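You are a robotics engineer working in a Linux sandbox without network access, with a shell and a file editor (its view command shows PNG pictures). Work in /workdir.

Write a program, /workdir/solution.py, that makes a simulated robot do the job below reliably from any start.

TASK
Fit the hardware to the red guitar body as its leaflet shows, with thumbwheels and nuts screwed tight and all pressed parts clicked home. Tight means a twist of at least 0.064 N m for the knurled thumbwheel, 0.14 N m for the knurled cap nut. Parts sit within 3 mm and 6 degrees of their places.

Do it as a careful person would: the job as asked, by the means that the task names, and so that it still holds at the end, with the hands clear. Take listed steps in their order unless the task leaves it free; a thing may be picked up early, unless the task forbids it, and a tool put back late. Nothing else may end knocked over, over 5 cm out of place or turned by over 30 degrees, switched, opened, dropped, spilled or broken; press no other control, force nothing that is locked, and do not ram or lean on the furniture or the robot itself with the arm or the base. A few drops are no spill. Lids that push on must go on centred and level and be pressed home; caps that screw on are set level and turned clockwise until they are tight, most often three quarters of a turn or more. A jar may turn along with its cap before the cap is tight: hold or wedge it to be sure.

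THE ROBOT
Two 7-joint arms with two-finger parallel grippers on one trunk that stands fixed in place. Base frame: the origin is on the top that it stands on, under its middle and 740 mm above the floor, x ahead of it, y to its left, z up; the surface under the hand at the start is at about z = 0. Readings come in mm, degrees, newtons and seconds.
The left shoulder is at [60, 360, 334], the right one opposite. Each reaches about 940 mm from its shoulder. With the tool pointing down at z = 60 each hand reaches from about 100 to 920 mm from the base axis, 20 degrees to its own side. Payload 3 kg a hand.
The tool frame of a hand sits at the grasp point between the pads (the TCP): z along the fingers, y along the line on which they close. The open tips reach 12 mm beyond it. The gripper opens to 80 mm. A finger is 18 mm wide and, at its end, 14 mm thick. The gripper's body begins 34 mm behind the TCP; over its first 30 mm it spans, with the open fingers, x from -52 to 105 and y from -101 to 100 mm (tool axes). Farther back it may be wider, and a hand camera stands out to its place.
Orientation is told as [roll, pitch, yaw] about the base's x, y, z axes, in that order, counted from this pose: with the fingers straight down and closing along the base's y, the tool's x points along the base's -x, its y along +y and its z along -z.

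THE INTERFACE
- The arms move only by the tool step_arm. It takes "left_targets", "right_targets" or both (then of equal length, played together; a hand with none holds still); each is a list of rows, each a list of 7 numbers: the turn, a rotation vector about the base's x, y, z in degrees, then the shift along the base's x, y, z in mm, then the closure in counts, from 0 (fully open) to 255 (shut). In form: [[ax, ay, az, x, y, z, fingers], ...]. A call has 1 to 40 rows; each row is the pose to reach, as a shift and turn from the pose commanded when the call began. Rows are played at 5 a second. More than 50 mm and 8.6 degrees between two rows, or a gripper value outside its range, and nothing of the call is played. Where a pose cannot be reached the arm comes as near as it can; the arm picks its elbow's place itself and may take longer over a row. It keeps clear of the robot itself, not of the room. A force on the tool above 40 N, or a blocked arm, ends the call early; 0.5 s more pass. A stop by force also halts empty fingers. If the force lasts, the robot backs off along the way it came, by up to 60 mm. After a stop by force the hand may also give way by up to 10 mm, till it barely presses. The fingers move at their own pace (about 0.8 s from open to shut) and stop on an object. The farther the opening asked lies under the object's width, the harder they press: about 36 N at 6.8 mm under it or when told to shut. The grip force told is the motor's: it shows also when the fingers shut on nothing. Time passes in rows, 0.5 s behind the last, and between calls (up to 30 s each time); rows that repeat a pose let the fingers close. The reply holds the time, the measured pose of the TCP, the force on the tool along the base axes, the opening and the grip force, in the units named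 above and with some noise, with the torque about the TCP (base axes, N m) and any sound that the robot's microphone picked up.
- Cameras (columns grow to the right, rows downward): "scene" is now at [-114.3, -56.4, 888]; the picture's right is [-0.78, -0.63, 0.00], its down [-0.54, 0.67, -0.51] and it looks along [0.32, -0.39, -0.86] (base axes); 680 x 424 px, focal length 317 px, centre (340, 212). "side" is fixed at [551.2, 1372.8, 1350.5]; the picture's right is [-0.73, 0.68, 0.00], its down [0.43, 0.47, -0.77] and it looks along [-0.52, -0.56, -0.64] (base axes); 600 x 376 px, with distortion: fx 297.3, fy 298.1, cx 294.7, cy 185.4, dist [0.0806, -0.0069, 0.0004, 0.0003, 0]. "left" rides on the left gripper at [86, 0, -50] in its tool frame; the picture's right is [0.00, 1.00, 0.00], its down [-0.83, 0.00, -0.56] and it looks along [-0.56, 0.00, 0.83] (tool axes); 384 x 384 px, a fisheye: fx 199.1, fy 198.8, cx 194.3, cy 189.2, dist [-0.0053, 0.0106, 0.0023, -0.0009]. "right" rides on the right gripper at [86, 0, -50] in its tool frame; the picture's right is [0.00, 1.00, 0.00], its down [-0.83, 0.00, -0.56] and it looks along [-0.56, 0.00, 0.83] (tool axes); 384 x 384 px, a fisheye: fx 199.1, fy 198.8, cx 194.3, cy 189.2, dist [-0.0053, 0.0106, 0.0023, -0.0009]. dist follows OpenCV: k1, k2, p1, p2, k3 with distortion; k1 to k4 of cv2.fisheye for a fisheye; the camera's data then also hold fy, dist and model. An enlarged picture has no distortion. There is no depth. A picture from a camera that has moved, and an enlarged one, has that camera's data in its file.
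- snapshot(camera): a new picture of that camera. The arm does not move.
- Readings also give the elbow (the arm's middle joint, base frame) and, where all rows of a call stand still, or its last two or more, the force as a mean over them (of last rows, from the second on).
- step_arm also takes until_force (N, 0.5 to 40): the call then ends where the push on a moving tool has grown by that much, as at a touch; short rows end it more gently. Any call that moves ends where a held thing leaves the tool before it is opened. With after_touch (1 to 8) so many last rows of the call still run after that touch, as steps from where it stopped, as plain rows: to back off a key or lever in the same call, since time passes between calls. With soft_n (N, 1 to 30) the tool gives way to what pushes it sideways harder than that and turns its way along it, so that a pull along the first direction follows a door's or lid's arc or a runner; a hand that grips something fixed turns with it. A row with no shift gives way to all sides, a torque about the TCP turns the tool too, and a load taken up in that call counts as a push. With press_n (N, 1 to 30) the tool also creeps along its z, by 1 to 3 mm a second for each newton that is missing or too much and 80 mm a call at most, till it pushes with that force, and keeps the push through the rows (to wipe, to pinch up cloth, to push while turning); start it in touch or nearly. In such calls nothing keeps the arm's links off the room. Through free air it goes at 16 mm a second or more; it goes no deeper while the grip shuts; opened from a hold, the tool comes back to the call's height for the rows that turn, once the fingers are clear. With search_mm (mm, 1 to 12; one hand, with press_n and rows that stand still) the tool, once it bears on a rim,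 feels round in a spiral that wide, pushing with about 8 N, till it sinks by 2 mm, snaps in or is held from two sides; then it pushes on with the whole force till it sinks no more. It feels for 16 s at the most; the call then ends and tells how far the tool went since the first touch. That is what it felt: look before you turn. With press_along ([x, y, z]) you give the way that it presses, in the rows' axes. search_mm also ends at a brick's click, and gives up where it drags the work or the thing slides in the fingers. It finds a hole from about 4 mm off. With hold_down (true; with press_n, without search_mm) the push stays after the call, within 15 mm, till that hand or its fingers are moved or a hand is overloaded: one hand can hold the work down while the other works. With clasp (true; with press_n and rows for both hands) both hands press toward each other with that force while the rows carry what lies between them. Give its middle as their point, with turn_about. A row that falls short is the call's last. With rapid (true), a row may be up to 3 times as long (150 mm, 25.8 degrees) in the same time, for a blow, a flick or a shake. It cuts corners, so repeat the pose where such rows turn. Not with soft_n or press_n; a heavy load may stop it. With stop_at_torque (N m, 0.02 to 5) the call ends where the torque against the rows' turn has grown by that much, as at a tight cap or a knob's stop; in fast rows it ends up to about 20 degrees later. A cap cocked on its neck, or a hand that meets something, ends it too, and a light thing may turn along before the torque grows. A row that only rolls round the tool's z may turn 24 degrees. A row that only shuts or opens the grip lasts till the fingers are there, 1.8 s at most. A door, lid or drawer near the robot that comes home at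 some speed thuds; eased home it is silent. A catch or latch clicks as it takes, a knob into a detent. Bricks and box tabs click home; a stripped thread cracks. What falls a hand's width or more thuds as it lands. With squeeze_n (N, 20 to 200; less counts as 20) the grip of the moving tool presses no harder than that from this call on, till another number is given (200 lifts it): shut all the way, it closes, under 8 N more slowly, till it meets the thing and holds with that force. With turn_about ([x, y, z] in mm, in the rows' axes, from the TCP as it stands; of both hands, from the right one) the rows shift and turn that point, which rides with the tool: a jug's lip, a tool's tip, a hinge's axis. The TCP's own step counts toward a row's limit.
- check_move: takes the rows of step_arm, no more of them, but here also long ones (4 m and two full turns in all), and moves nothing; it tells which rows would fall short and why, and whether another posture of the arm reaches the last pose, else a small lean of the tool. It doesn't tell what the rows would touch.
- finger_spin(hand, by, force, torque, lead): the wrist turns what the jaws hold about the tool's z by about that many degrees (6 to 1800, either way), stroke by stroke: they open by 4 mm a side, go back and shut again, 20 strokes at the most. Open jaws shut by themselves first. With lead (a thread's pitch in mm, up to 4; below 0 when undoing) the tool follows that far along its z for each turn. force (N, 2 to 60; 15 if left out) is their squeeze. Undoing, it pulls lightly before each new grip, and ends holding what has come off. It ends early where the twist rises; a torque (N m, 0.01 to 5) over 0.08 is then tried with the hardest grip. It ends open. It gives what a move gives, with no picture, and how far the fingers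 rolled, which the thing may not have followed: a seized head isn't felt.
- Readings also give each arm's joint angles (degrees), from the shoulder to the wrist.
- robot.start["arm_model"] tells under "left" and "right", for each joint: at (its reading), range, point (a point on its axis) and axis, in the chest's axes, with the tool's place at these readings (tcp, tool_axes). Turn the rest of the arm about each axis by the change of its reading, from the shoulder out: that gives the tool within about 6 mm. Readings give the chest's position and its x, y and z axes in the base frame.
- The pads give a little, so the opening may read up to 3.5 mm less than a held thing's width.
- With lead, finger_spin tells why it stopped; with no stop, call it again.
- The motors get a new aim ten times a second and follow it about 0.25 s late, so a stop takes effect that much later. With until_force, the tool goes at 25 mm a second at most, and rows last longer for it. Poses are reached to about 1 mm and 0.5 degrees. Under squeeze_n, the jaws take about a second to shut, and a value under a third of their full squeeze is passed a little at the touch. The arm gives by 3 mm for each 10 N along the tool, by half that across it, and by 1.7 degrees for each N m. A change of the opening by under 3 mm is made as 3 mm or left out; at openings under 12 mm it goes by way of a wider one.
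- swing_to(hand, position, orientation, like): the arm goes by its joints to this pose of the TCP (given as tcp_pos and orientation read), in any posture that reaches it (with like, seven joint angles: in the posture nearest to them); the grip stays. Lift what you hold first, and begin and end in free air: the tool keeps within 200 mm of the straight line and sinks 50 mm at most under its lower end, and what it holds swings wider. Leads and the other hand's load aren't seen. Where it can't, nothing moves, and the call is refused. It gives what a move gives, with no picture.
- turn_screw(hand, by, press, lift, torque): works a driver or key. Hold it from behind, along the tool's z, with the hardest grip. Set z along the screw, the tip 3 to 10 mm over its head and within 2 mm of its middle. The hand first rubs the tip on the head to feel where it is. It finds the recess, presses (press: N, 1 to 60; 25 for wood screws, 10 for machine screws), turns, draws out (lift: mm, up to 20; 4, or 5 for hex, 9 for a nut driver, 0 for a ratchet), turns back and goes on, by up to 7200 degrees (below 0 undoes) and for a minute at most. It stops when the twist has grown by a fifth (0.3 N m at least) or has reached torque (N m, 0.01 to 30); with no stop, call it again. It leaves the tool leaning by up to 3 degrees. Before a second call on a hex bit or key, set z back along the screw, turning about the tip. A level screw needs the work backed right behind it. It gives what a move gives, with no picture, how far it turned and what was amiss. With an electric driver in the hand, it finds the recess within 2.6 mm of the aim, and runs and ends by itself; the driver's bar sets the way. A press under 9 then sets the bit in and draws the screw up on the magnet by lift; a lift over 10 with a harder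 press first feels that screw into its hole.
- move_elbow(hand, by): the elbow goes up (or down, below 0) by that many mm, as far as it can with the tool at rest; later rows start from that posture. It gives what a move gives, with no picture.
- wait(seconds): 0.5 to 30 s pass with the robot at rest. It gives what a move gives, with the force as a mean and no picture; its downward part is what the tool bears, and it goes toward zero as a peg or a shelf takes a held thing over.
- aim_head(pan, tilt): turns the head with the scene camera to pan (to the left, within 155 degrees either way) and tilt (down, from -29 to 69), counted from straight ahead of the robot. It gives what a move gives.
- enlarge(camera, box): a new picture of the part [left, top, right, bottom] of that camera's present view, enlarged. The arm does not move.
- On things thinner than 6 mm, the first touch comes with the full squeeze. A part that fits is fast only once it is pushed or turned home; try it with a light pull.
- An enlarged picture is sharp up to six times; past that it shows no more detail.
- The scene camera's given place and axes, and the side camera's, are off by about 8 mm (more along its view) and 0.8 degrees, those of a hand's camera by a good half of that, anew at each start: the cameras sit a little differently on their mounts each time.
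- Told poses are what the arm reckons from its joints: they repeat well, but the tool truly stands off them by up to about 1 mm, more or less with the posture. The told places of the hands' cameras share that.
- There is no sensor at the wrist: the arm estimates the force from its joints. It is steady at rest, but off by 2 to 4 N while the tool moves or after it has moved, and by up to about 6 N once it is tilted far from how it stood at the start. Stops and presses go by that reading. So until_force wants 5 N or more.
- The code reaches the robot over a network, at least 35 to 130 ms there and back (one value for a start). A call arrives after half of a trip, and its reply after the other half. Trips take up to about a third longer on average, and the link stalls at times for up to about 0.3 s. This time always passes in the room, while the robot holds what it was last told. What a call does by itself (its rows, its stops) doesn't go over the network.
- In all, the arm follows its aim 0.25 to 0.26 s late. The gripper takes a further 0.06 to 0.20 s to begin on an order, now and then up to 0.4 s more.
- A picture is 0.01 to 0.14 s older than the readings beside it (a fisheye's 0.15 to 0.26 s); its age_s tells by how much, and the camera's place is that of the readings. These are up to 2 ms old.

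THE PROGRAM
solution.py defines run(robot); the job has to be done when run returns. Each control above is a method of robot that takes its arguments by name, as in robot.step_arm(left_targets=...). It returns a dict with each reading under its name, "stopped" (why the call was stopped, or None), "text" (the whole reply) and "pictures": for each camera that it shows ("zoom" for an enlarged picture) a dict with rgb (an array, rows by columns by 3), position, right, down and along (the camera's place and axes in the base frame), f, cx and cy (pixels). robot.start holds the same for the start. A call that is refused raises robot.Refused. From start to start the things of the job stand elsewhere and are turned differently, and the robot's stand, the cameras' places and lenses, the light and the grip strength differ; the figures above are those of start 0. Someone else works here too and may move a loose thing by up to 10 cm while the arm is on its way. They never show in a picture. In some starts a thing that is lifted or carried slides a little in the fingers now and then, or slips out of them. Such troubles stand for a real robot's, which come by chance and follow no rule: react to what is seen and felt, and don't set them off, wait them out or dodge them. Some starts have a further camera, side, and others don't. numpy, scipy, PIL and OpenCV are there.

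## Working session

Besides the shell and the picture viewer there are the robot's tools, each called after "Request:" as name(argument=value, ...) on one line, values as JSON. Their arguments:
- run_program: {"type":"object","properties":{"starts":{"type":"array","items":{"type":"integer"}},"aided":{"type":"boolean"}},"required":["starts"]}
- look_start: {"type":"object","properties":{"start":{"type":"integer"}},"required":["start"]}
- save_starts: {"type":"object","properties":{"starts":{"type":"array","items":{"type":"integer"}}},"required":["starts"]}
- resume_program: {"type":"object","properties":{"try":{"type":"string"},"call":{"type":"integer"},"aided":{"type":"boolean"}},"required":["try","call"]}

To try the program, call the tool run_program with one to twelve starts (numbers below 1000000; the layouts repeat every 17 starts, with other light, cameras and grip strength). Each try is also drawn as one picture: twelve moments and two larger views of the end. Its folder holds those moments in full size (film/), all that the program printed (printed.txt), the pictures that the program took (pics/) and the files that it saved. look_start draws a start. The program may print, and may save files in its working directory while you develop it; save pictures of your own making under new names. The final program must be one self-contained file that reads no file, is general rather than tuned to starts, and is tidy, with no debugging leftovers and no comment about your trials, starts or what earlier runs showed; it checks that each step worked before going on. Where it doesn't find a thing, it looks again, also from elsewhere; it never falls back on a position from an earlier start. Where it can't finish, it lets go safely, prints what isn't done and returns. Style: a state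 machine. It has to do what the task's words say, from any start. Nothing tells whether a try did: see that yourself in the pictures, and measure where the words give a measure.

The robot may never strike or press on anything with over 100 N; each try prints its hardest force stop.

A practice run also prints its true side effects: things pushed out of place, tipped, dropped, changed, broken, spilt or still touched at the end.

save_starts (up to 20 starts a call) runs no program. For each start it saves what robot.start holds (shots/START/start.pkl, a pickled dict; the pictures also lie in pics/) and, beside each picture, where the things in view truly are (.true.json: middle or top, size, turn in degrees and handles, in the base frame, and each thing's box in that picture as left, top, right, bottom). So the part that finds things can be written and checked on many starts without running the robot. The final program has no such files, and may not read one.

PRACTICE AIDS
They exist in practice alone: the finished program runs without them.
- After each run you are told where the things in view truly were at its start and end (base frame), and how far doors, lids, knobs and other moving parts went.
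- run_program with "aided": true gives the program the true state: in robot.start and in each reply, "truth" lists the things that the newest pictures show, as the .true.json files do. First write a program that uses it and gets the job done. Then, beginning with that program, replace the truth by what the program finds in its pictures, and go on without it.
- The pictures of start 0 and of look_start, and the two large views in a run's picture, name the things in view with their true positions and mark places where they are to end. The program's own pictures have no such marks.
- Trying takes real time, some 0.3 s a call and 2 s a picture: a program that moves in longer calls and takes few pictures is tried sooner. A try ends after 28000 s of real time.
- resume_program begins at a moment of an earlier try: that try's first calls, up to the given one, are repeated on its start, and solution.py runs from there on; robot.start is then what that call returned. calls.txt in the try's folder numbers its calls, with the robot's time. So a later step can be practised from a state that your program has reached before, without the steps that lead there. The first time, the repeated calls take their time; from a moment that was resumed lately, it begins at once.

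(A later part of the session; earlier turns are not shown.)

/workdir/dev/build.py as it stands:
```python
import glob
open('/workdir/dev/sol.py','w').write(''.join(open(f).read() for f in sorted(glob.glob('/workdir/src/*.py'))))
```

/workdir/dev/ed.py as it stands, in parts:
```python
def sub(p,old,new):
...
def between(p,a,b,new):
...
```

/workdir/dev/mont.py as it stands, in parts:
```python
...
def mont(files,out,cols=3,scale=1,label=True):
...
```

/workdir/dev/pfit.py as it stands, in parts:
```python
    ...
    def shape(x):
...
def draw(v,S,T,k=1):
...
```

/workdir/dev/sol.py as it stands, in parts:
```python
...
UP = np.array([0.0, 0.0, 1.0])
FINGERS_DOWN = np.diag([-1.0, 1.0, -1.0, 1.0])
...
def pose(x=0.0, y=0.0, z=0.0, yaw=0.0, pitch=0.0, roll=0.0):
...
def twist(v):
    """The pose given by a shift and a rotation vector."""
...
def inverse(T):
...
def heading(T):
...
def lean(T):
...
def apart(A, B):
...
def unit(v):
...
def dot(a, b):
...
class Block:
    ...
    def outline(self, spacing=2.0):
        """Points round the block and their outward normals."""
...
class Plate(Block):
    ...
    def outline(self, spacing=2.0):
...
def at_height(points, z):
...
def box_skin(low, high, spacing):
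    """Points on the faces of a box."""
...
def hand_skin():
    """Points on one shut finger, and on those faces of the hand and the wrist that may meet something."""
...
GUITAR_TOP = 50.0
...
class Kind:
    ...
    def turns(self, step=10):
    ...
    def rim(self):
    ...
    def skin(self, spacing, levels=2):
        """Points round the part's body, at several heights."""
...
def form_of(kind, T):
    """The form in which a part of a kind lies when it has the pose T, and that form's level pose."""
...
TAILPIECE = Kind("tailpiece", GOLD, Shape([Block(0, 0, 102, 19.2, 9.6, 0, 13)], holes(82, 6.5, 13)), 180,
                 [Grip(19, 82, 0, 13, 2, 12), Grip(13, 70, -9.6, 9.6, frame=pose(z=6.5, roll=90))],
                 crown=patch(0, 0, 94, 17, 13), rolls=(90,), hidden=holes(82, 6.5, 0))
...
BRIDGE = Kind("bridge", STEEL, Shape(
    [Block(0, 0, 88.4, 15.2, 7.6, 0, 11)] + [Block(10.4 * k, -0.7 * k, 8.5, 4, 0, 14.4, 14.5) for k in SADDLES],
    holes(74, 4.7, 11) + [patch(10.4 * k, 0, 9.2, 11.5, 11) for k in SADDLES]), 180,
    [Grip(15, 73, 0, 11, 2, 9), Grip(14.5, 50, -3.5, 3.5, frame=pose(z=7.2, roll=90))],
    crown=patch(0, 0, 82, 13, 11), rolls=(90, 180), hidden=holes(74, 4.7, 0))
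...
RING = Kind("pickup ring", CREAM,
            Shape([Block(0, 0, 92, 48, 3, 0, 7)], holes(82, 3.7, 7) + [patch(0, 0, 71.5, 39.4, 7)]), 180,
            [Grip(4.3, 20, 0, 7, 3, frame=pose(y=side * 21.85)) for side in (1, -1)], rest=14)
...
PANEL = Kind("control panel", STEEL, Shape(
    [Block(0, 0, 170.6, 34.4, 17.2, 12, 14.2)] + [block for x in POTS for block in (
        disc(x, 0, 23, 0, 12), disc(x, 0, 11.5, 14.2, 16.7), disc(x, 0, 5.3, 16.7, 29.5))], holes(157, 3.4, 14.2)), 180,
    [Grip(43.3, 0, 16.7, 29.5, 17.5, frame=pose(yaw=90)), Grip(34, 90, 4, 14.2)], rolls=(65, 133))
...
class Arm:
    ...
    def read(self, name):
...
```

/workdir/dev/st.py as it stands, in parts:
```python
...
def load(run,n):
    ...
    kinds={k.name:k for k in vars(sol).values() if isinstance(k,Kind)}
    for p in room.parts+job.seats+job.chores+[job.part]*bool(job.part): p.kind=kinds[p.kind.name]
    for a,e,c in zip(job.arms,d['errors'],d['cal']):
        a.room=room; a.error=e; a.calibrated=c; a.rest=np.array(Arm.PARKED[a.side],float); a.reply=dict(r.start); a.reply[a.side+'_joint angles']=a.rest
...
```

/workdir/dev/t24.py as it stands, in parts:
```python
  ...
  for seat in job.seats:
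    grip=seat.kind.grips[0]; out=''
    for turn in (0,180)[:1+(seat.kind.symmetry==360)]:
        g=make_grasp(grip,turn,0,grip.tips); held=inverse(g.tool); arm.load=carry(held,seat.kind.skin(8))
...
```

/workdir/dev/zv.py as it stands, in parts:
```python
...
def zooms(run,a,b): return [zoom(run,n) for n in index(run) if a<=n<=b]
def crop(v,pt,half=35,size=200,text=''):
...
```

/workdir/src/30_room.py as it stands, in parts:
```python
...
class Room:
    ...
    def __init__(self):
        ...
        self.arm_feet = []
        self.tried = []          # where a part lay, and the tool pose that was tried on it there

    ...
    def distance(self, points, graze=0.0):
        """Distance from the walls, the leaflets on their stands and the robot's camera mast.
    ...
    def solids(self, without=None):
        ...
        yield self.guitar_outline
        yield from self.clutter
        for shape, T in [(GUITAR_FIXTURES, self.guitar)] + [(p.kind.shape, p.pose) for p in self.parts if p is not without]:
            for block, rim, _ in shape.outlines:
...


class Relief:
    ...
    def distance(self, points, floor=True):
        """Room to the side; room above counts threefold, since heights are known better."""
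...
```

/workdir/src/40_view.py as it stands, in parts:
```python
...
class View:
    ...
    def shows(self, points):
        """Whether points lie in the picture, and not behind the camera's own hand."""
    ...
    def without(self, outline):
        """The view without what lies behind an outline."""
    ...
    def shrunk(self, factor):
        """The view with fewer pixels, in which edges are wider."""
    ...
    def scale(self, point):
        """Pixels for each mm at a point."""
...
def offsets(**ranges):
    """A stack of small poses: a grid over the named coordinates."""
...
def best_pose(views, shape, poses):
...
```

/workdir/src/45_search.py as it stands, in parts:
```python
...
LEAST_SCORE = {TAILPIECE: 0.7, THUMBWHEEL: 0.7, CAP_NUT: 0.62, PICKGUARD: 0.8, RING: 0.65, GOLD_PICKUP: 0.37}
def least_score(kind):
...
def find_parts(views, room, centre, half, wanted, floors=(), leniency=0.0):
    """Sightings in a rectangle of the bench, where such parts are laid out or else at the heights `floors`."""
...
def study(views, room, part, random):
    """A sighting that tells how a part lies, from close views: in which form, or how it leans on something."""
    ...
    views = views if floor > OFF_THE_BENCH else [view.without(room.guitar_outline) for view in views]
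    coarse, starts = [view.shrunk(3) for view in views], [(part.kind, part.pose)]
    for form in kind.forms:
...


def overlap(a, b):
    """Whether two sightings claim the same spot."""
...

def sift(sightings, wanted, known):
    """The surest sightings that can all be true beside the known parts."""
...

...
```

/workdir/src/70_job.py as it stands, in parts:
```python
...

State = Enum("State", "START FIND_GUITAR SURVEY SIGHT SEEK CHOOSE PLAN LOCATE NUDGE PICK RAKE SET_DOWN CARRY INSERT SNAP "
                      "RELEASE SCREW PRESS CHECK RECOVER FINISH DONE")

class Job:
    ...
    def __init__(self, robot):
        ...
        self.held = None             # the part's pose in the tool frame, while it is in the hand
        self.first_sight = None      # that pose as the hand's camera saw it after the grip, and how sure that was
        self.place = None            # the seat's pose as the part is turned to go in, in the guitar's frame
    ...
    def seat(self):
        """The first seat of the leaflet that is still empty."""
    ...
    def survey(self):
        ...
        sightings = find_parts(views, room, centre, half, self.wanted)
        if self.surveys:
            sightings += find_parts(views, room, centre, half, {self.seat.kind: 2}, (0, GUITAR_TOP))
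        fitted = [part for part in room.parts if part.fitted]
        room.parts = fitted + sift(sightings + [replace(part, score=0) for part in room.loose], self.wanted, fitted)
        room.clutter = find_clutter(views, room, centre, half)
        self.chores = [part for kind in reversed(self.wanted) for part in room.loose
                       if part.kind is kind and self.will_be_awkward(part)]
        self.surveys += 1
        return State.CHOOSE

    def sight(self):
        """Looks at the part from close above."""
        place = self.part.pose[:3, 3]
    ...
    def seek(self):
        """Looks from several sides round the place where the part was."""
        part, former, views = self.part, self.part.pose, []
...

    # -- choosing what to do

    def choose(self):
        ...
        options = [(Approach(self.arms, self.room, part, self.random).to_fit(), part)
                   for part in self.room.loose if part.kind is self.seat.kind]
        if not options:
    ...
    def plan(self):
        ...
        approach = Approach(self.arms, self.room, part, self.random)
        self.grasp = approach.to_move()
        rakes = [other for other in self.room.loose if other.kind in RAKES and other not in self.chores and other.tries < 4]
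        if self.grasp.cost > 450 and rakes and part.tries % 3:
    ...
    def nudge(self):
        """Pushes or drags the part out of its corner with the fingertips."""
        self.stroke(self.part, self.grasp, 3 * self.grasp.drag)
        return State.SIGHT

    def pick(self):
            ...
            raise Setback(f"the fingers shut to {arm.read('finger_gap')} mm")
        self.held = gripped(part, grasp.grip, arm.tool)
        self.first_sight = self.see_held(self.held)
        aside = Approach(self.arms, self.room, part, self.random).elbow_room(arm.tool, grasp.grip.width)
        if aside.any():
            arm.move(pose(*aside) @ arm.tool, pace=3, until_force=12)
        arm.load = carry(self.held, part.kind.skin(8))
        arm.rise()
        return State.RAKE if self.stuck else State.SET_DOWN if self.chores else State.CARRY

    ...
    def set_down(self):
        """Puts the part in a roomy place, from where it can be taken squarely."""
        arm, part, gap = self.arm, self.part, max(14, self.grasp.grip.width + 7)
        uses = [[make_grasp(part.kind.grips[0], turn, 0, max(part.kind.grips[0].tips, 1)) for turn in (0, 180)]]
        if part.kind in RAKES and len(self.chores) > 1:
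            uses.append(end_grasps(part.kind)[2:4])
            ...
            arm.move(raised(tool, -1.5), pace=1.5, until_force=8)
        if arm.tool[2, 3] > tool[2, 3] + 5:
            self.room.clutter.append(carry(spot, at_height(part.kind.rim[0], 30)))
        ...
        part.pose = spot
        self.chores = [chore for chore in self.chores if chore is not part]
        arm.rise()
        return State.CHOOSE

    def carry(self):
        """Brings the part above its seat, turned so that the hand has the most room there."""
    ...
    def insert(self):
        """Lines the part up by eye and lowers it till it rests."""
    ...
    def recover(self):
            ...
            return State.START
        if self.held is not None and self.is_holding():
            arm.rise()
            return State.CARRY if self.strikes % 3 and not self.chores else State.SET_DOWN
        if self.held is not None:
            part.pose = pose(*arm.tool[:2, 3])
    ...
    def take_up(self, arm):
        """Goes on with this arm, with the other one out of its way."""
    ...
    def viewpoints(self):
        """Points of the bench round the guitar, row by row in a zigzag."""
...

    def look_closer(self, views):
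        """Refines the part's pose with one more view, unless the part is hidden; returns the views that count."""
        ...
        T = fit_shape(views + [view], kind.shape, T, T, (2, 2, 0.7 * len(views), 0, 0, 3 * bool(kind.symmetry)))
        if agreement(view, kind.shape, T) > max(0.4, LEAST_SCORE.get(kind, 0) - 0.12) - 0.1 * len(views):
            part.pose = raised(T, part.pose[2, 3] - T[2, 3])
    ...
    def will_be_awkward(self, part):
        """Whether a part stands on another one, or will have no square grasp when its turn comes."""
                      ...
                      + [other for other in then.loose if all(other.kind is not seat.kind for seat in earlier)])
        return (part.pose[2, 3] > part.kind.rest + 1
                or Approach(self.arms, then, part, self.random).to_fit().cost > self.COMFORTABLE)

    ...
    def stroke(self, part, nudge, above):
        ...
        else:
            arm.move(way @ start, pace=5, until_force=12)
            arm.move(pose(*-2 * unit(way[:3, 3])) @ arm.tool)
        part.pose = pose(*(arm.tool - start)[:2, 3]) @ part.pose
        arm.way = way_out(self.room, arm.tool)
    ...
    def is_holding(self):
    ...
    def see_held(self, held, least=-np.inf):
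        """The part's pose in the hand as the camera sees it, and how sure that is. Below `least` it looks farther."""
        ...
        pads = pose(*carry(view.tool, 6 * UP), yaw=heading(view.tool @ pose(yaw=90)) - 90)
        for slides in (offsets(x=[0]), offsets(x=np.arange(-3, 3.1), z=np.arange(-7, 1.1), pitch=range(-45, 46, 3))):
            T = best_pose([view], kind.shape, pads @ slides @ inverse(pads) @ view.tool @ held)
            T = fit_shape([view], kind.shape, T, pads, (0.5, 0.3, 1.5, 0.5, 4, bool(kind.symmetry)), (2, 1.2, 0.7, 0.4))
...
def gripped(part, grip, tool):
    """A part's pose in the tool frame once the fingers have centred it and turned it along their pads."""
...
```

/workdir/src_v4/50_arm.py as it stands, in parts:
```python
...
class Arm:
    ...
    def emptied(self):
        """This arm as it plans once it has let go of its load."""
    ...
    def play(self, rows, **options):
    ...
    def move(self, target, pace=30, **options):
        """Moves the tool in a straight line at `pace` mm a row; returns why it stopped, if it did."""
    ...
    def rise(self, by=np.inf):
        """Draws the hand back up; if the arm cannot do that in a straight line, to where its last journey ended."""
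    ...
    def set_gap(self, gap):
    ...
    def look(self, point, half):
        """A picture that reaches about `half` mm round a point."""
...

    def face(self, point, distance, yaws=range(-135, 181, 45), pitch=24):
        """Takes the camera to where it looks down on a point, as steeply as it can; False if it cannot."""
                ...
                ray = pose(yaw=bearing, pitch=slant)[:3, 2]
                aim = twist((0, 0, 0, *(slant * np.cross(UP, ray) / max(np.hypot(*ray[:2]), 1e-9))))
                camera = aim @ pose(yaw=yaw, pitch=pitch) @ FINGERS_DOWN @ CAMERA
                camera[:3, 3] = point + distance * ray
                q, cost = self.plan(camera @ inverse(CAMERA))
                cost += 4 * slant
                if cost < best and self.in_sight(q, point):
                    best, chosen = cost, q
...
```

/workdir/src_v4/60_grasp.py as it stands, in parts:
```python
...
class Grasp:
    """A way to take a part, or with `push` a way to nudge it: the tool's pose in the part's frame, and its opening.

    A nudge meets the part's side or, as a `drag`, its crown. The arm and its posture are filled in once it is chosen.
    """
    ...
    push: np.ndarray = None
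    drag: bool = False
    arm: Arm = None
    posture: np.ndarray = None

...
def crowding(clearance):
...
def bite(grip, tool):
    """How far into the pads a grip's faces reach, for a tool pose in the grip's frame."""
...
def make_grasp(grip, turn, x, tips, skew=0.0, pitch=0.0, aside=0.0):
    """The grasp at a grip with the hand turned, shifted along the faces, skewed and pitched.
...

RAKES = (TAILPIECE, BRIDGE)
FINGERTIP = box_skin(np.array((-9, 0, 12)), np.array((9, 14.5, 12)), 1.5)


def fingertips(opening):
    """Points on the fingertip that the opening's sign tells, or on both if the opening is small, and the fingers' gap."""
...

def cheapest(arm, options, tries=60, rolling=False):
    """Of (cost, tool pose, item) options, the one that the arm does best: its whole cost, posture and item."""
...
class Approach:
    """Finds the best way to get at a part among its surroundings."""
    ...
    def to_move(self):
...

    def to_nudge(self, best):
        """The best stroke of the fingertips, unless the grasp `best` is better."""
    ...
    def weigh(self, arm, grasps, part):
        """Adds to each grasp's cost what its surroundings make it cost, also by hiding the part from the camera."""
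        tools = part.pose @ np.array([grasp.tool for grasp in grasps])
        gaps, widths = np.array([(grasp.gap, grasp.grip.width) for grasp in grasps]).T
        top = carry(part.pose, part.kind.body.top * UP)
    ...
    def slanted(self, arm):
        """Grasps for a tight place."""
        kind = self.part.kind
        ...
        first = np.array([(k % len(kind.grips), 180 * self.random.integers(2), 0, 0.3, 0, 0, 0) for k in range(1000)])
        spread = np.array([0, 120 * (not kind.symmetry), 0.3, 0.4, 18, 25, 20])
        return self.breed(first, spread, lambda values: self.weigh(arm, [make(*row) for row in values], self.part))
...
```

View /workdir/pics/f2.png

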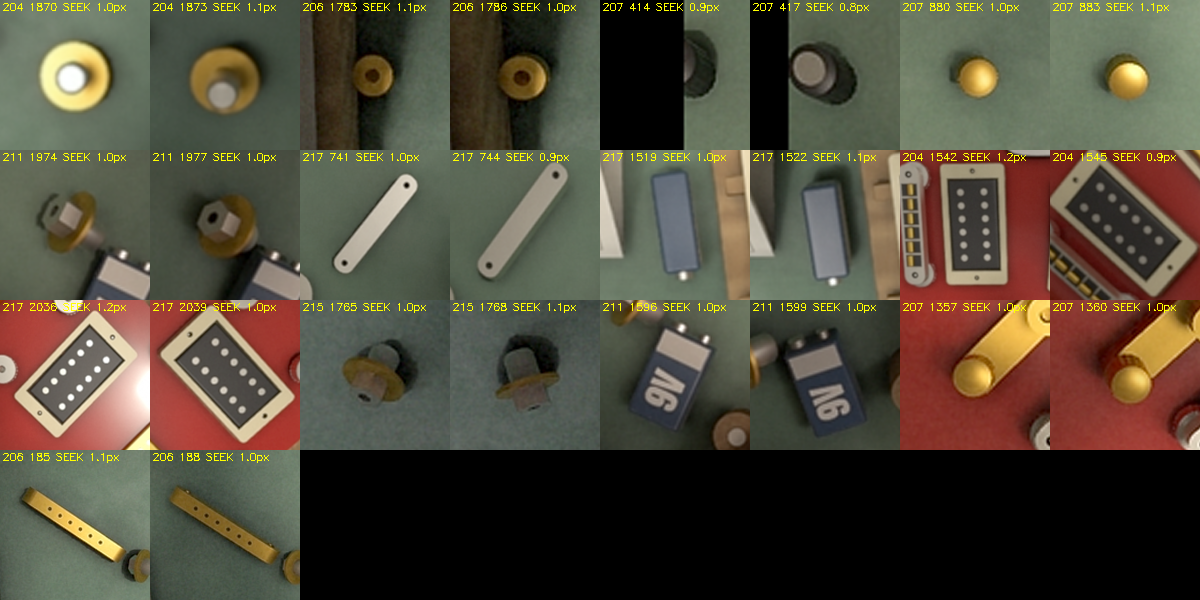

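```bash
cd /workdir && cat > /tmp/e3.py <<'E'
import sys; sys.path.insert(0,'/workdir/dev')
from ed import *
f='45_search.py'
sub(f,'''[view.shrunk(3) for view in views]''','''[view.shrunk(max(1, view.scale(part.pose[:3, 3]) / 0.9)) for view in views]''')
sub(f,'''def sift(''','''def merit(sighting, known):
    """By how much a sighting of a lost part is better than it needs to be; it loses where other things are known to be."""
    doubts = [0]
    for other in known:
        if other.kind.upright is sighting.kind.upright and apart(other.pose, sighting.pose) < 8:
            return -np.inf
        below, above = sorted((sighting, other), key=lambda part: part.pose[2, 3])
        doubts.append(0.25 * (overlap(sighting, other) and above.pose[2, 3] < below.pose[2, 3] + below.kind.height - 4))
    return sighting.score - least_score(sighting.kind) - max(doubts)


def sift(''')
f='30_room.py'
sub(f,'''        self.tried = []          # where''','''        self.decoys = []         # sightings that turned out to be something else
        self.tried = []          # where''')
sub(f,'''        yield from self.clutter
''','''        for outline in self.clutter:
            bears = without and cv2.pointPolygonTest(np.float32(outline[:, :2]), tuple(without.pose[:2, 3]), False) > 0
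            yield np.minimum(outline, (np.inf, np.inf, without.pose[2, 3])) if bears and without.pose[2, 3] > 3 else outline
''')
f='60_grasp.py'
sub(f,'''    A nudge meets the part's side or, as a `drag`, its crown. The arm''','''    A nudge meets the part's side or, as a `drag`, its crown; with an `arc` to follow, it rolls the part over.
    The arm''')
sub(f,'''    drag: bool = False
''','''    drag: bool = False
    arc: np.ndarray = None
''')
sub(f,'''def cheapest(''','''def make_topple(form, side, turn):
    """The stroke with two fingertips that rolls a long part over, from its side or back toward its foot."""
    body = form.upright.body
    section = carry(form.lie, box_skin((0, -body.width / 2, body.foot), np.array((0, body.width / 2, body.top)), 0.5))
    corners, tips = carry(form.lie, form.shape.shape.corners), section[:, 2].max() - 3.5
    section = section[section[:, 2] >= tips]
    contact = section[np.argmin(side * section[:, 1] + 0.01 * section[:, 2])] * (0, 1, 1)
    start, arc = contact - (0, 3 * side, 0), [contact]
    for _ in range(int(min(lean(form.lie) - 20, 75) / 5)):
        pivot = pose(*corners[np.argmin(corners[:, 2] - 0.05 * side * corners[:, 1])])
        roll = pivot @ pose(roll=-5 * side) @ inverse(pivot)
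        corners, arc = carry(roll, corners), arc + [carry(roll, arc[-1])]
    tool = pose(0, start[1] - 9 * side, tips + 12, yaw=90 + turn) @ FINGERS_DOWN
    return Grasp(None, tool, 58, 0, push=(arc[-1] - start) * (1, 1, 0), arc=np.array(arc) - start)


PITCHES = np.arange(-70, 71, 2)
DOWNWARD = np.array([-(pose(pitch=pitch) @ FINGERS_DOWN)[2, :3] for pitch in PITCHES])   # in the tool frame


@cache
def hand_depths():
    """How far the hand reaches below the TCP at each of those pitches."""
    return (np.vstack(hand_skin()) @ DOWNWARD.T).max(0)


def righting(form, grip, held):
    """The least lean with which a held, tipped part can be set down, and the hand's pitch for that; None if it is no gain."""
    part = held @ form.lie
    leans = np.degrees(np.arccos(np.clip(-DOWNWARD @ part[:3, 2], -1, 1)))
    depths = (carry(part, form.shape.shape.corners) @ DOWNWARD.T).max(0)
    leans[(depths < hand_depths() + 1.5) | (leans > 45) & (not grip.pivot)] = np.inf
    best = np.argmin(leans + 0.4 * np.maximum(np.abs(PITCHES) - 52, 0))
    return (leans[best], PITCHES[best]) if leans[best] < lean(form.lie) else (lean(form.lie), None)


def cheapest(''')
sub(f,'''    def to_nudge(self, best):''','''    def to_topple(self):
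        """The best stroke for rolling a long part toward its foot, if it cannot be turned over in the hand."""
        form, best = self.part.kind, Grasp(None, None, 0, np.inf)
        if form.upright in LONG_PARTS and lean(form.lie) > 45 and abs(form.lie[2, 0]) < 0.2:
            strokes = [make_topple(form, side, turn) for side in (1, -1) for turn in (0, 180) if side * form.lie[2, 1] > -0.1]
            tools, gaps = self.part.pose @ np.array([stroke.tool for stroke in strokes]), np.full(len(strokes), 58)
            for surcharge, arm in zip((0, 100), self.arms):
                for stroke, cost in zip(strokes, self.hardship(arm, tools, gaps, None)):
                    landing = carry(self.part.pose @ pose(*1.2 * stroke.push, 0), at_height(form.rim[0], 2))
                    stroke.cost = cost + crowding(self.relief.distance(landing).min()) + 300 * (self.part.pose[2, 3] > 3)
                best = min(best, self.best_of(arm, strokes, surcharge), key=lambda grasp: grasp.cost)
        return best

    def to_nudge(self, best):''')
sub(f,'''RAKES = (TAILPIECE, BRIDGE)
''','''RAKES = (TAILPIECE, BRIDGE)
LONG_PARTS = (*RAKES, PANEL, RING)
''')
sub(f,'''        tools = part.pose @ np.array([grasp.tool for grasp in grasps])
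        gaps, widths''','''        if not grasps:
            return []
        tools = part.pose @ np.array([grasp.tool for grasp in grasps])
        gaps, widths''')
between(f,'''        """Grasps for a tight place."""''','''        spread = np.array([0, 120 * (not''','''        """Grasps for a tight place, or for a part that has to be turned back up."""
        kind = self.part.kind
        grips = [grip for grip in kind.grips if abs(grip.frame[2, 1]) < 0.45]
        if not grips:
            return []

        def make(index, turn, x, rise, skew, pitch, aside):
            grip = grips[int(index)]
            tips = grip.foot + 1 + np.clip(rise, 0, 1) * (grip.top - grip.foot - 3)
            skew = np.clip(skew, -40, 40) * min(1, grip.length / grip.width) * (kind is kind.upright)
            grasp = make_grasp(grip, turn, x * (grip.length + 14), tips, skew, np.clip(pitch, -56, 56),
                               aside - np.clip(aside, -10, 10))
            if kind is not kind.upright and kind.upright not in LONG_PARTS:
                grasp.cost += 6 * (max(righting(kind, grip, inverse(grasp.tool))[0], 8) - max(lean(kind.lie) - 75, 8))
            return grasp

        first = np.array([(k % len(grips), 180 * self.random.integers(2), 0, 0.3, 0, 0, 0) for k in range(1000)])
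''')
f='50_arm.py'
between(f,'''    def face(self''','''                aim = twist(''','''    def face(self, point, distance, yaws=range(-135, 181, 45), pitch=24, toward=UP):
        """Takes the camera to where it looks at a point, as nearly from the side `toward` as it can; False if it cannot."""
        point, best, chosen = np.array(point, float), np.inf, None
        rays = [toward] + [pose(yaw=bearing, pitch=slant)[:3, 2] for slant in (15, 30, 45) for bearing in range(0, 360, 45)]
        for off, ray in sorted(zip(np.degrees(np.arccos(np.minimum(np.dot(rays, toward), 1))), rays), key=lambda ray: ray[0]):
            for yaw in yaws:
                if 4 * off >= best:
                    break
''')
sub(f,'''                aim = twist((0, 0, 0, *(slant * np.cross(UP, ray) / max(np.hypot(*ray[:2]), 1e-9))))
''','''                aim = twist((0, 0, 0, *np.degrees(np.arccos(ray[2])) * unit(np.cross(UP, ray))))
''')
sub(f,'''                cost += 4 * slant
''','''                cost += 4 * off
''')
f='70_job.py'
sub(f,'''State = Enum("State", "START FIND_GUITAR SURVEY SIGHT SEEK CHOOSE PLAN LOCATE NUDGE PICK RAKE SET_DOWN CARRY INSERT SNAP "
                      "RELEASE''','''State = Enum("State", "START FIND_GUITAR SURVEY SIGHT SEEK INSPECT CHOOSE PLAN LOCATE NUDGE PICK RAKE SET_DOWN CARRY INSERT "
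                      "SNAP RELEASE''')
between(f,'''        if self.surveys:
            sightings +=''','''        room.clutter = find_clutter''','''        fitted = [part for part in room.parts if part.fitted]
        known = [replace(part, score=0) for part in room.loose]
        room.parts = fitted + sift(sightings + known, self.wanted, fitted)
        missing = self.wanted - Counter(part.kind.upright for part in room.loose)
        for kind in missing if self.surveys else ():
            self.part = self.part or self.find_lost(kind, views, centre, half, {0, kind.rest, GUITAR_TOP}, 0.1)
''')
sub(f,'''        self.surveys += 1
        return State.CHOOSE
''','''        self.surveys += 1
        if self.part:
            room.parts.append(self.part)
        return State.INSPECT if self.part else State.CHOOSE
''')
sub(f,'''                       if part.kind is kind and self.will_be_awkward(part)]''','''                       if part.kind.upright is kind and self.will_be_awkward(part)]''')
between(f,'''        """Looks from several sides round the place''','''    # -- choosing what''','''        """Looks from several sides round the place where the part was. It may have fallen over, or onto something."""
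        part, former, views = self.part, self.part.pose[:3, 3], []
        self.take_up(self.right)
        self.arm.set_gap(80)
        points = [former, *sorted(self.viewpoints(), key=lambda point: abs(np.linalg.norm((point - former)[:2]) - 120))[:4]]
        for number, point in enumerate(points):
            if self.arm.face(point, 380):
                views.append(self.arm.look((point + former) / 2, 170))
            if number in (1, 2, 4) and views:
                floors = (0, 7, 14, 22, 38, GUITAR_TOP, 58) if number > 1 else {0, part.kind.upright.rest, GUITAR_TOP}
                found = self.find_lost(part.kind.upright, views, former[:2], 190, floors, 0.06 * number - 0.12)
                if found:
                    part.kind, part.pose = found.kind, found.pose
                    return State.INSPECT
        self.room.parts.remove(part)
        self.strikes += 3
        return State.SURVEY

    def inspect(self):
        """Looks at the part from close above and from three sides, to tell for sure that it is there and how it lies."""
        part, views = self.part, []
        self.take_up(self.right)
        self.arm.set_gap(80)
        middle = carry(part.pose, part.kind.height / 2 * UP)
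        for toward in (UP, *((part.pose @ pose(yaw=yaw, pitch=35))[:3, 2] for yaw in (90, 0, -90))):
            if self.arm.face(middle, 230, toward=unit(toward * (1, 1, 0) + abs(toward[2]) * UP)):
                views.append(self.arm.look(middle, part.kind.upright.radius + 45))
        found = study(views, self.room, part, self.random) if views else part
        if merit(found, [other for other in self.room.parts if other is not part]) < -0.08 - 0.005 * self.strikes:
            self.room.decoys.append(replace(part))
            self.strikes += 1
            return State.SEEK
        part.kind, part.pose, part.sighted = found.kind, found.pose, True
        if part.kind is not part.kind.upright:
            print(f"The {part.kind.name} lies tipped by {lean(part.kind.lie):.0f} degrees.")
        if part not in self.chores and (part.kind is not part.kind.upright or part.pose[2, 3] > part.kind.rest + 1):
            self.chores.append(part)
        return State.CHOOSE

''')
sub(f,'''for part in self.room.loose if part.kind is self.seat.kind]''','''for part in self.room.loose if part.kind.upright is self.seat.kind]''')
sub(f,'''        self.grasp = approach.to_move()
        rakes''','''        self.grasp = approach.to_topple()
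        if self.grasp.cost < 400:
            return State.LOCATE
        self.grasp = min(self.grasp, approach.to_move(), key=lambda grasp: grasp.cost - 300 * (grasp.arc is None))
        rakes''')
sub(f,'''        self.stroke(self.part, self.grasp, 3 * self.grasp.drag)
        return State.SIGHT
''','''        self.stroke(self.part, self.grasp, 3 * self.grasp.drag)
        return State.SIGHT if self.grasp.arc is None else State.INSPECT
''')
sub(f,'''        """Pushes or drags the part out of its corner with the fingertips."""''','''        """Pushes or drags the part out of its corner with the fingertips, or rolls it over."""''')
sub(f,'''        self.first_sight = self.see_held(self.held)
        aside = Approach(self.arms, self.room, part, self.random).elbow_room(arm.tool, grasp.grip.width)
''','''        aside = Approach(self.arms, self.room, part, self.random).elbow_room(arm.tool, grasp.grip.width)
        self.righted = part.kind is not part.kind.upright
        if self.righted:
            self.turn_up()
        self.first_sight = self.see_held(self.held)
''')
sub(f,'''        arm, part, gap = self.arm, self.part, max(14, self.grasp.grip.width + 7)
        uses = [[make_grasp(part.kind.grips[0], turn, 0, max(part.kind.grips[0].tips, 1)) for turn in (0, 180)]]
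''','''        arm, part, grip = self.arm, self.part, self.part.kind.upright.grips[0]
        gap = np.clip(self.grasp.grip.width + (20 if self.righted else 7), 14, 80)
        uses = [[make_grasp(grip, turn, 0, max(grip.tips, 1)) for turn in (0, 180)]]
''')
sub(f,'''        self.chores = [chore for chore in self.chores if chore is not part]
        arm.rise()
        return State.CHOOSE
''','''        self.chores = [chore for chore in self.chores if chore is not part]
        arm.rise()
        return State.INSPECT if self.righted or self.misfit else State.CHOOSE
''')
sub(f,'''        self.held = gripped(part, grasp.grip, arm.tool)
''','''        self.held, self.misfit = gripped(part, grasp.grip, arm.tool), False
''')
sub(f,'''        self.first_sight = None      #''','''        self.righted = False         # whether it lay tipped when it was taken
        self.misfit = False          # whether something has gone wrong since
        self.first_sight = None      #''')
sub(f,'''        if self.held is not None and self.is_holding():
            arm.rise()
''','''        if self.held is not None and self.is_holding():
            self.misfit = True
            arm.rise()
''')
sub(f,'''    def look_closer(self''','''    def find_lost(self, kind, views, centre, half, floors, leniency):
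        """The best sighting of a part of a kind, in any of its forms, that is none of the known parts; or None."""
        known = [other for other in self.room.parts if other is not self.part] + self.room.decoys
        sightings = find_parts(views, self.room, centre, half, dict.fromkeys(kind.forms, 1), floors, max(leniency, 0))
        best = max(sightings, key=lambda sighting: merit(sighting, known), default=None)
        return best if best and merit(best, known) > -leniency else None

    def turn_up(self):
        """Counts the tipped part in the hand as being in the form in which it is to be set down: as upright as it can be."""
        part, former = self.part, self.part.kind
        _, pitch = righting(former, self.grasp.grip, self.held)
        if pitch is not None:
            tool = pose(pitch=pitch) @ FINGERS_DOWN
            part.kind, level = form_of(former.upright, tool @ self.held @ former.lie)
            change = inverse(tool @ self.held) @ level
            part.pose, self.held, self.grasp.tool = part.pose @ change, self.held @ change, inverse(change) @ self.grasp.tool

    def look_closer(self''')
sub(f,'''        return (part.pose[2, 3] > part.kind.rest + 1
''','''        return (part.pose[2, 3] > part.kind.rest + 1 or part.kind is not part.kind.upright
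''')
sub(f,'''        else:
            arm.move(way @ start, pace=5, until_force=12)
''','''        elif nudge.arc is not None:
            arm.play([[0, 0, 0, *shift, arm.closure] for shift in (nudge.arc @ part.pose[:3, :3].T).tolist()], until_force=12)
        else:
            arm.move(way @ start, pace=5, until_force=12)
''')
between(f,'''        for slides in (offsets(x=[0]),''','''            T = best_pose([view], kind.shape, pads''','''        shifts = dict(x=np.arange(-3, 3.1), z=np.arange(-7, 1.1))
        for slides in (offsets(x=[0]), offsets(**shifts), offsets(**shifts, pitch=range(-45, 46, 3))):
''')
sub(f,'''max(0.4, LEAST_SCORE.get(kind, 0) - 0.12)''','''max(0.4, least_score(kind) - 0.12)''')
E
python3 /tmp/e3.py && python3 dev/build.py && cat > dev/t32.py <<'E'
# study + righting planner on the views of run 037
from t31 import *
from fake import *
ims=[]
for r,a,b,kind,c in cases:
    run='037_start'+r; job=load(run,a); vs=[v for v in zooms(run,a,b) if v.tag=='SEEK']; t=time.time()
    p=job.find_lost(kind,vs,c,190,(0,7,14,22,38,50,58),0.12)
    if not p: print(r,a,kind.name,'none'); continue
    close=[v for v in zooms(run,b-12,b+8) if v.tag in('SIGHT','LOCATE') and v.shows(p.pose[None,:3,3])[0]][:1]
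    t=time.time(); s=study(close+vs if close and close[0].tag=='SIGHT' else vs+close,job.room,p,job.random)
    print(r,a,kind.name,'seek %d %s %.2f'%(round(lean(p.kind.lie)),p.pose[:3,3].round(),p.score),'study %d %s %.2f %.0fs'%(round(lean(s.kind.lie)),s.pose[:3,3].round(),s.score,time.time()-t),len(close),end=' ')
    for v in (close+vs)[:2]:
        v=copy.copy(v); v.rgb=draw(v,s.kind.shape,s.pose,1)[...,::-1] if v.scale(s.pose[:3,3])>2 else v.rgb; ims.append(crop(v,s.pose[:3,3]+5*UP,max(35,kind.radius+15),150,r))
    part=job.part; part.kind,part.pose=s.kind,s.pose; t=time.time()
    if part not in job.room.parts: job.room.parts.append(part)
    A=Approach(job.arms,job.room,part,job.random); g=A.to_topple(); print('topple %.0f'%g.cost,end=' '); g=A.to_move()
    if g.tool is None: print('no grasp'); continue
    print('move %.0f %s w%d tilt %d bite %.1f'%(g.cost,g.arm.side,g.grip.width,180-lean(g.tool),bite(g.grip,inverse(g.grip.frame)@g.tool)),end=' ')
    if part.kind is not part.kind.upright:
        job.grasp=g; job.held=gripped(part,g.grip,part.pose@g.tool); print('right',righting(part.kind,g.grip,job.held),end=' '); job.turn_up()
        g.arm.load=carry(job.held,part.kind.skin(8)); grip=kind.grips[0]
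        q,spot=choose_spot(g.arm,job.right.emptied(),job.room,part,job.held,min(80,g.grip.width+20),[[make_grasp(grip,turn,0,max(grip.tips,1)) for turn in (0,180)]],job.random)
        print('form %d'%lean(part.kind.lie),None if q is None else spot[:2,3].round(),end=' ')
    print('%.0fs'%(time.time()-t))
mont(ims,'pics/f2.png',8)
E
sed -i '/^from fake/d' dev/t32.py; python3 dev/t32.py
```

```text
Traceback (most recent call last):
  File "/workdir/dev/t32.py", line 6, in <module>
    p=job.find_lost(kind,vs,c,190,(0,7,14,22,38,50,58),0.12)
  File "/workdir/dev/sol.py", line 2348, in find_lost
    known = [other for other in self.room.parts if other is not self.part] + self.room.decoys
                                                                             ^^^^^^^^^^^^^^^^
AttributeError: 'Room' object has no attribute 'decoys'
```

```bash
cd /workdir && python3 - <<'E'
s=open('dev/st.py').read()
s=s.replace("    for p in room.parts+job.seats+job.chores+[job.part]*bool(job.part): p.kind=kinds[p.kind.name]\n","""    room.__dict__.setdefault('decoys',[])
    for p in room.parts+job.seats+job.chores+[job.part]*bool(job.part)+room.decoys:
        if isinstance(p.kind,Tipped): p.kind.upright=kinds[p.kind.name]
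        else: p.kind=kinds[p.kind.name]
""")
open('dev/st.py','w').write(s)
E
python3 dev/t32.py
```

```text
204 1866 output jack seek 180 [ 210. -684.    0.] 0.83 study 180 [ 210. -683.    0.] 0.86 1s 1 topple inf move 82 right w30 tilt 32 bite 5.1 right (np.float64(93.10273076994488), np.int64(54)) form 93 [ 150. -717.] 3s
206 1779 cap nut seek 180 [ 616. -355.    0.] 1.04 study 180 [ 615. -354.    0.] 1.09 1s 1 topple inf move 760 right w17 tilt 44 bite 2.6 right (np.float64(99.33207156071327), np.int64(-36)) form 90 [ 629. -446.] 3s
207 410 knob seek 0 [ 538. -695.   22.] 0.86 study 15 [ 536. -694.   23.] 0.44 1s 0 topple inf move 40 right w20 tilt 0 bite 7.2 right (np.float64(0.9308129240313592), np.int64(16)) form 0 [ 370. -677.] 2s
207 875 cap nut seek 90 [630. -37.   7.] 0.61 study 90 [630. -36.   0.] 0.65 1s 1 topple inf move 122 right w17 tilt 14 bite 5.2 right (np.float64(19.641737651327414), np.int64(56)) form 19 [ 130. -717.] 2s
211 1970 output jack seek 59 [ 369. -665.    0.] 0.69 study 59 [ 369. -665.    0.] 0.69 2s 1 topple inf move 48 right w30 tilt 0 bite 8.0 right (np.float64(4.785956179597689), np.int64(54)) form 0 [190.   3.] 2s
217 737 bridge seek 180 [  95. -803.    0.] 1.20 study 180 [  95. -803.    0.] 1.23 4s 1 topple 67 move 67 right w15 tilt 5 bite 8.5 right (np.float64(180.0), None) form 180 [ 110. -738.] 2s
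217 1515 battery seek 90 [473. -26.   0.] 0.74 study 90 [473. -25.   0.] 0.71 3s 0 topple inf move 69 right w48 tilt 21 bite 6.9 right (np.float64(8.03074656394554), np.int64(60)) form 8 [ 110. -778.] 2s
204 1538 pickup ring seek 0 [ 388. -412.   58.] 0.91 study 10 [ 387. -412.   50.] 1.04 1s 0 topple inf move 101 right w4 tilt 7 bite 4.8 right (np.float64(0.1867289955818039), np.int64(-6)) form 0 [ 110. -697.] 2s
217 2032 pickup ring seek 0 [ 381. -497.   58.] 1.08 study 0 [ 380. -498.   50.] 1.15 1s 0 topple inf no grasp
215 1760 output jack seek 59 [ 554. -392.    0.] 0.58 study 59 [ 554. -392.    0.] 0.59 2s 0 topple inf move 30 right w30 tilt 0 bite 6.0 right (np.float64(4.719623711187264), np.int64(54)) form 0 [ 630. -437.] 2s
211 1592 battery seek 0 [ 382. -627.    0.] 0.77 study 0 [ 382. -627.    0.] 0.79 3s 0 topple inf move 79 right w48 tilt 0 bite 5.7 1s
207 1353 cap nut seek 180 [ 377. -483.   58.] 0.69 study 180 [ 377. -483.   63.] 0.75 1s 0 topple inf move 68 right w17 tilt 27 bite 5.5 right (np.float64(98.21915475160195), np.int64(54)) form 90 [ 130. -717.] 2s
206 181 tailpiece seek 90 [ 224. -456.    7.] 0.95 study 90 [ 223. -457.    0.] 0.96 2s 0 topple inf move 338 left w13 tilt 29 bite 6.2 right (np.float64(90.0), None) form 90 [351. 293.] 3s
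207 2172 switch cap none
```

View /workdir/pics/f2.png

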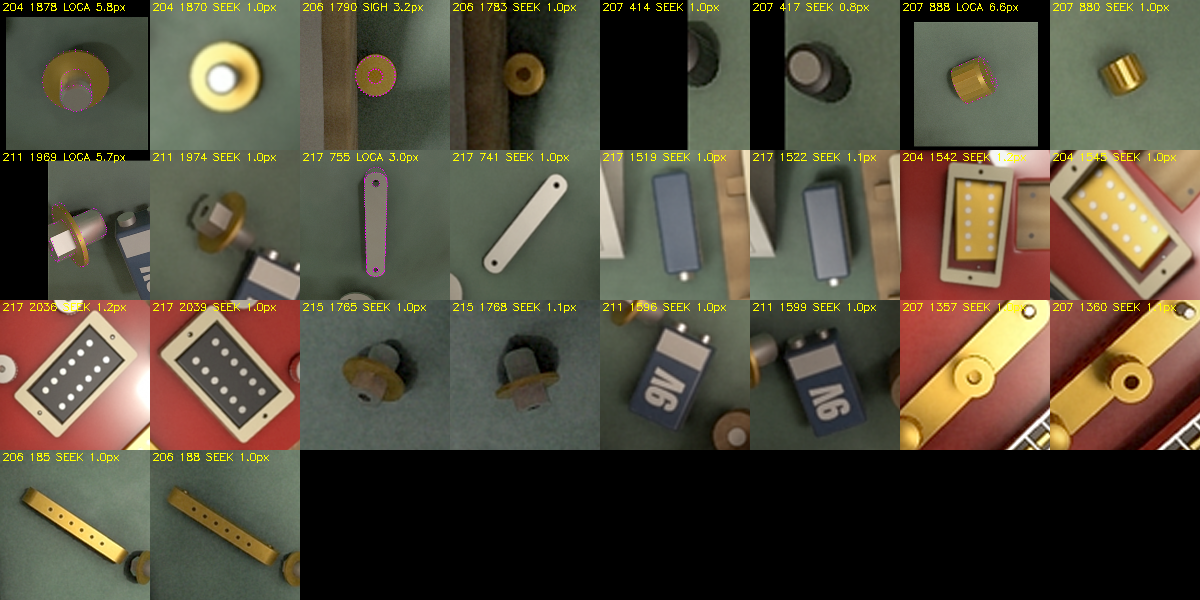

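```bash
cd /workdir; awk '/^  \[19[5-9][0-9] |^  \[20[0-4][0-9] /,0' runs/037_start217/log.txt | grep -v '^      #' | head -32 | cut -c1-150; echo; awk '/^  \[13[0-9][0-9] /,0' runs/037_start207/log.txt | grep -v '^      #' | head -14 | cut -c1-150
```

```text
  [1954 3260s cpu258] INSERT 
  [1967 3272s cpu258] SNAP h1.4 snapped=False
  [1969 3276s cpu258] RELEASE h0.3 snapped=True
  [1972 3280s cpu258] CHECK 
Step 5: the pickguard is fitted (+0.4 mm, 1.17).
  [1978 3286s cpu259] CHOOSE 
  [1978 3286s cpu259] LOCATE pickup ring at [ 477. -170.   14.] right c48 square tilt0 q[ 21.   8.   1. 147.  -0.  25.  15.]
  [1988 3298s cpu259] PICK 
PICK (pickup ring): the hand does not get up: stopped in row 7 (right hand): the held thing left the tool; the commanded pose is now the measured one
  [1998 3309s cpu259] RECOVER 
  [2000 3311s cpu259] SEEK pickup ring [ 479.3 -192.2    0. ]
   stock: found [ 477.4 -170.2   14. ] 7
  [2007 3318s cpu260] CHOOSE 
  [2007 3318s cpu260] LOCATE pickup ring at [467. -87.  14.] right c27 square tilt0 q[ 36.  14.  -0. 138.   0.  29.  29.]
  [2015 3327s cpu260] PICK 
  [2025 3338s cpu260] CARRY 
  [2028 3343s cpu261] INSERT 
INSERT (pickup ring): the move fell short: stopped in row 2 (right hand): the held thing left the tool; the commanded pose is now the measured one
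  [2029 3345s cpu261] RECOVER 
  [2032 3349s cpu261] SEEK pickup ring [ 380.1 -476.     0. ]
  [2048 3370s cpu264] SURVEY 
   stock: ring(478,-170,14)1.17 jack(189,-757,0)1.05 panel(214,-875,0)0.97 switc(360,-724,0)0.91 knob(410,-752,0)0.87 knob(562,-826,0)0.81 knob(310,-7
  [2128 3470s cpu276] CHOOSE 
  [2128 3470s cpu276] LOCATE pickup ring at [ 478. -170.   14.] right c32 square tilt0 q[  23.   10.    4.  144.   -2.   26. -159.]
  [2137 3492s cpu276] PICK 
  [2145 3501s cpu276] CARRY 
  [2147 3506s cpu277] INSERT 
INSERT (pickup ring): it sticks 7.8 mm above its seat
  [2160 3525s cpu277] RECOVER 
  [2161 3526s cpu277] SET_DOWN 
SET_DOWN (pickup ring): something lies where it was to go
  [2166 3533s cpu277] RECOVER 

  [1306 2380s cpu140] CHECK 
The cap nut is not home yet (+1.6 mm, 0.14).
  [1312 2386s cpu141] SCREW 
  [1341 2472s cpu141] CHECK 
The cap nut lies beside its place.
The cap nut is not home yet (+3.4 mm, -0.00).
  [1347 2477s cpu141] CHOOSE 
  [1347 2477s cpu141] SIGHT cap nut [ 347.7 -496.5   66.4]
  [1353 2485s cpu142] SEEK cap nut [ 347.7 -496.5   66.4]
  [1369 2508s cpu144] SURVEY 
   stock: pickg(466,-2,14)1.26 ring(364,16,14)1.21 ring(382,-66,14)1.15 knob(626,-763,0)1.08 picku(169,-57,0)1.04 jack(361,-605,0)0.97 batte(250,-637,
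  [1448 2615s cpu163] CHOOSE 
  [1448 2615s cpu163] SIGHT switch cap [ 470.9 -773.7   22. ]
   stock: found [ 471. -774.   22.] 0
```

```bash
cd /workdir && cat > /tmp/e4.py <<'E'
import sys; sys.path.insert(0,'/workdir/dev')
from ed import *
sub('45_search.py','''        if other.kind.upright is sighting.kind.upright and apart(other.pose, sighting.pose) < 8:
            return -np.inf
        below, above = sorted((sighting, other), key=lambda part: part.pose[2, 3])
        doubts.append(0.25 * (overlap(sighting, other) and above.pose[2, 3] < below.pose[2, 3] + below.kind.height - 4))
''','''        below, above = sorted((sighting, other), key=lambda part: part.pose[2, 3])
        rise = above.pose[2, 3] - below.pose[2, 3]
        if other.kind.upright is sighting.kind.upright and apart(other.pose, sighting.pose) < 8 + 0.6 * rise:
            return -np.inf
        doubts.append(0.25 * (overlap(sighting, other) and rise < below.kind.height - 4))
''')
f='70_job.py'
sub(f,'(0, 7, 14, 22, 38, GUITAR_TOP, 58) if number','(0, 7, 14, 22, 37, GUITAR_TOP, 57, 64) if number')
sub(f,'''        part.kind, part.pose, part.sighted = found.kind, found.pose, True
''','''        part.kind, part.pose, part.sighted = found.kind, found.pose, True
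        if self.lies_in_seat():
            self.chores = [chore for chore in self.chores if chore is not part]
            self.guitar, self.inserted, self.fast, self.reworks = self.room.guitar, True, False, 0
            return State.SCREW if self.seat.torque else State.PRESS
''')
sub(f,'''    def turn_up(self):''','''    def lies_in_seat(self):
        """Whether the part has come to lie in the seat that is next; if so, that becomes its place."""
        seat, part = self.seat, self.part
        if part.kind.upright is seat.kind and lean(part.kind.lie) < 8 and self.strikes % 5 < 4:
            for place in seat.pose @ offsets(yaw=seat.kind.turns(360)):
                off = inverse(self.room.guitar @ place) @ part.pose
                if np.hypot(*off[:2, 3]) < 2 and off[2, 3] < seat.catch + 2 and (abs(heading(off)) < 3 or not seat.kind.symmetry):
                    self.place, part.kind, part.pose = place, seat.kind, self.room.guitar @ place
                    return True
        return False

    def turn_up(self):''')
sub(f,'''        if arm.tool[2, 3] > tool[2, 3] + 5:''','''        if arm.tool[2, 3] > tool[2, 3] + 5 and not self.misfit:''')
sub(f,'''self.grasp.grip
        axis =''','''seat.kind.grips[0]
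        axis =''')
E
python3 /tmp/e4.py; grep -c "cannot swing" runs/037_start*/log.txt; grep -h REFUSED runs/037_start*/tap.txt | sed -E 's/like=\[[^]]*\]//' | cut -c1-220 | sed -E 's/[0-9]+/N/g' | sort | uniq -c | sort -rn | head; for r in 205 217 209; do grep -n -B8 "cannot swing" runs/037_start$r/log.txt | grep -v '      #' | head -12 | cut -c1-170; done
```

```text
runs/037_start204/log.txt:1
runs/037_start205/log.txt:6
runs/037_start206/log.txt:0
runs/037_start207/log.txt:1
runs/037_start208/log.txt:0
runs/037_start209/log.txt:1
runs/037_start210/log.txt:0
runs/037_start211/log.txt:0
runs/037_start215/log.txt:6
runs/037_start216/log.txt:0
runs/037_start217/log.txt:3
runs/037_start220/log.txt:2
    146    REFUSED swing_to : it found no way there; nothing moved
53-  [255 356s cpu29] CHOOSE 
54-  [255 356s cpu29] LOCATE tailpiece at [ 110. -717.    0.] right c62 square tilt0 q[-75.  -4.  -7. 163.  -1.  20. -51.]
57-  [264 368s cpu29] PICK 
59-  [277 382s cpu29] CARRY 
60:CARRY (tailpiece): the right arm cannot swing there
61-  [284 396s cpu29] RECOVER 
62-  [284 396s cpu29] CARRY 
63:CARRY (tailpiece): the right arm cannot swing there
64-  [290 406s cpu29] RECOVER 
65-  [290 406s cpu29] CARRY 
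66:CARRY (tailpiece): the right arm cannot swing there
--
124-  [398 616s cpu101] CHOOSE 
125-  [398 616s cpu101] LOCATE tailpiece at [ 210. -738.    0.] right c34 square tilt0 q[-59.   2.  -9. 155.   1.  22. -39.]
128-  [406 623s cpu101] PICK 
130-  [418 636s cpu101] CARRY 
131:CARRY (tailpiece): the right arm cannot swing there
132-  [425 650s cpu102] RECOVER 
133-  [425 650s cpu102] CARRY 
134:CARRY (tailpiece): the right arm cannot swing there
135-  [431 662s cpu102] RECOVER 
136-  [431 662s cpu102] CARRY 
137:CARRY (tailpiece): the right arm cannot swing there
3-  [31 45s cpu1] SURVEY 
4-   stock: pickg(435,-7,14)1.21 tailp(187,-602,0)1.18 thumb(211,-316,0)1.17* ring(332,-34,14)1.17 thumb(522,-536,0)1.15 ring(346,49,14)1.11 jack(537,-683,0)1.02 nut(556,
5-  [112 150s cpu19] CHOOSE 
6-  [112 150s cpu19] SIGHT thumbwheel [ 210.6 -315.9    0. ]
7-   stock: found [ 210.6 -316.3    0. ] -0
8-  [116 168s cpu19] CHOOSE 
9-  [116 168s cpu19] PLAN thumbwheel [ 210.6 -316.3    0. ]
10-  [116 168s cpu21] LOCATE thumbwheel at [ 211. -316.    0.] left c278 relay tilt3 q[  61.   44.   17.   87.  -11.   53. -115.]
11:LOCATE (thumbwheel): the left arm cannot swing there
```

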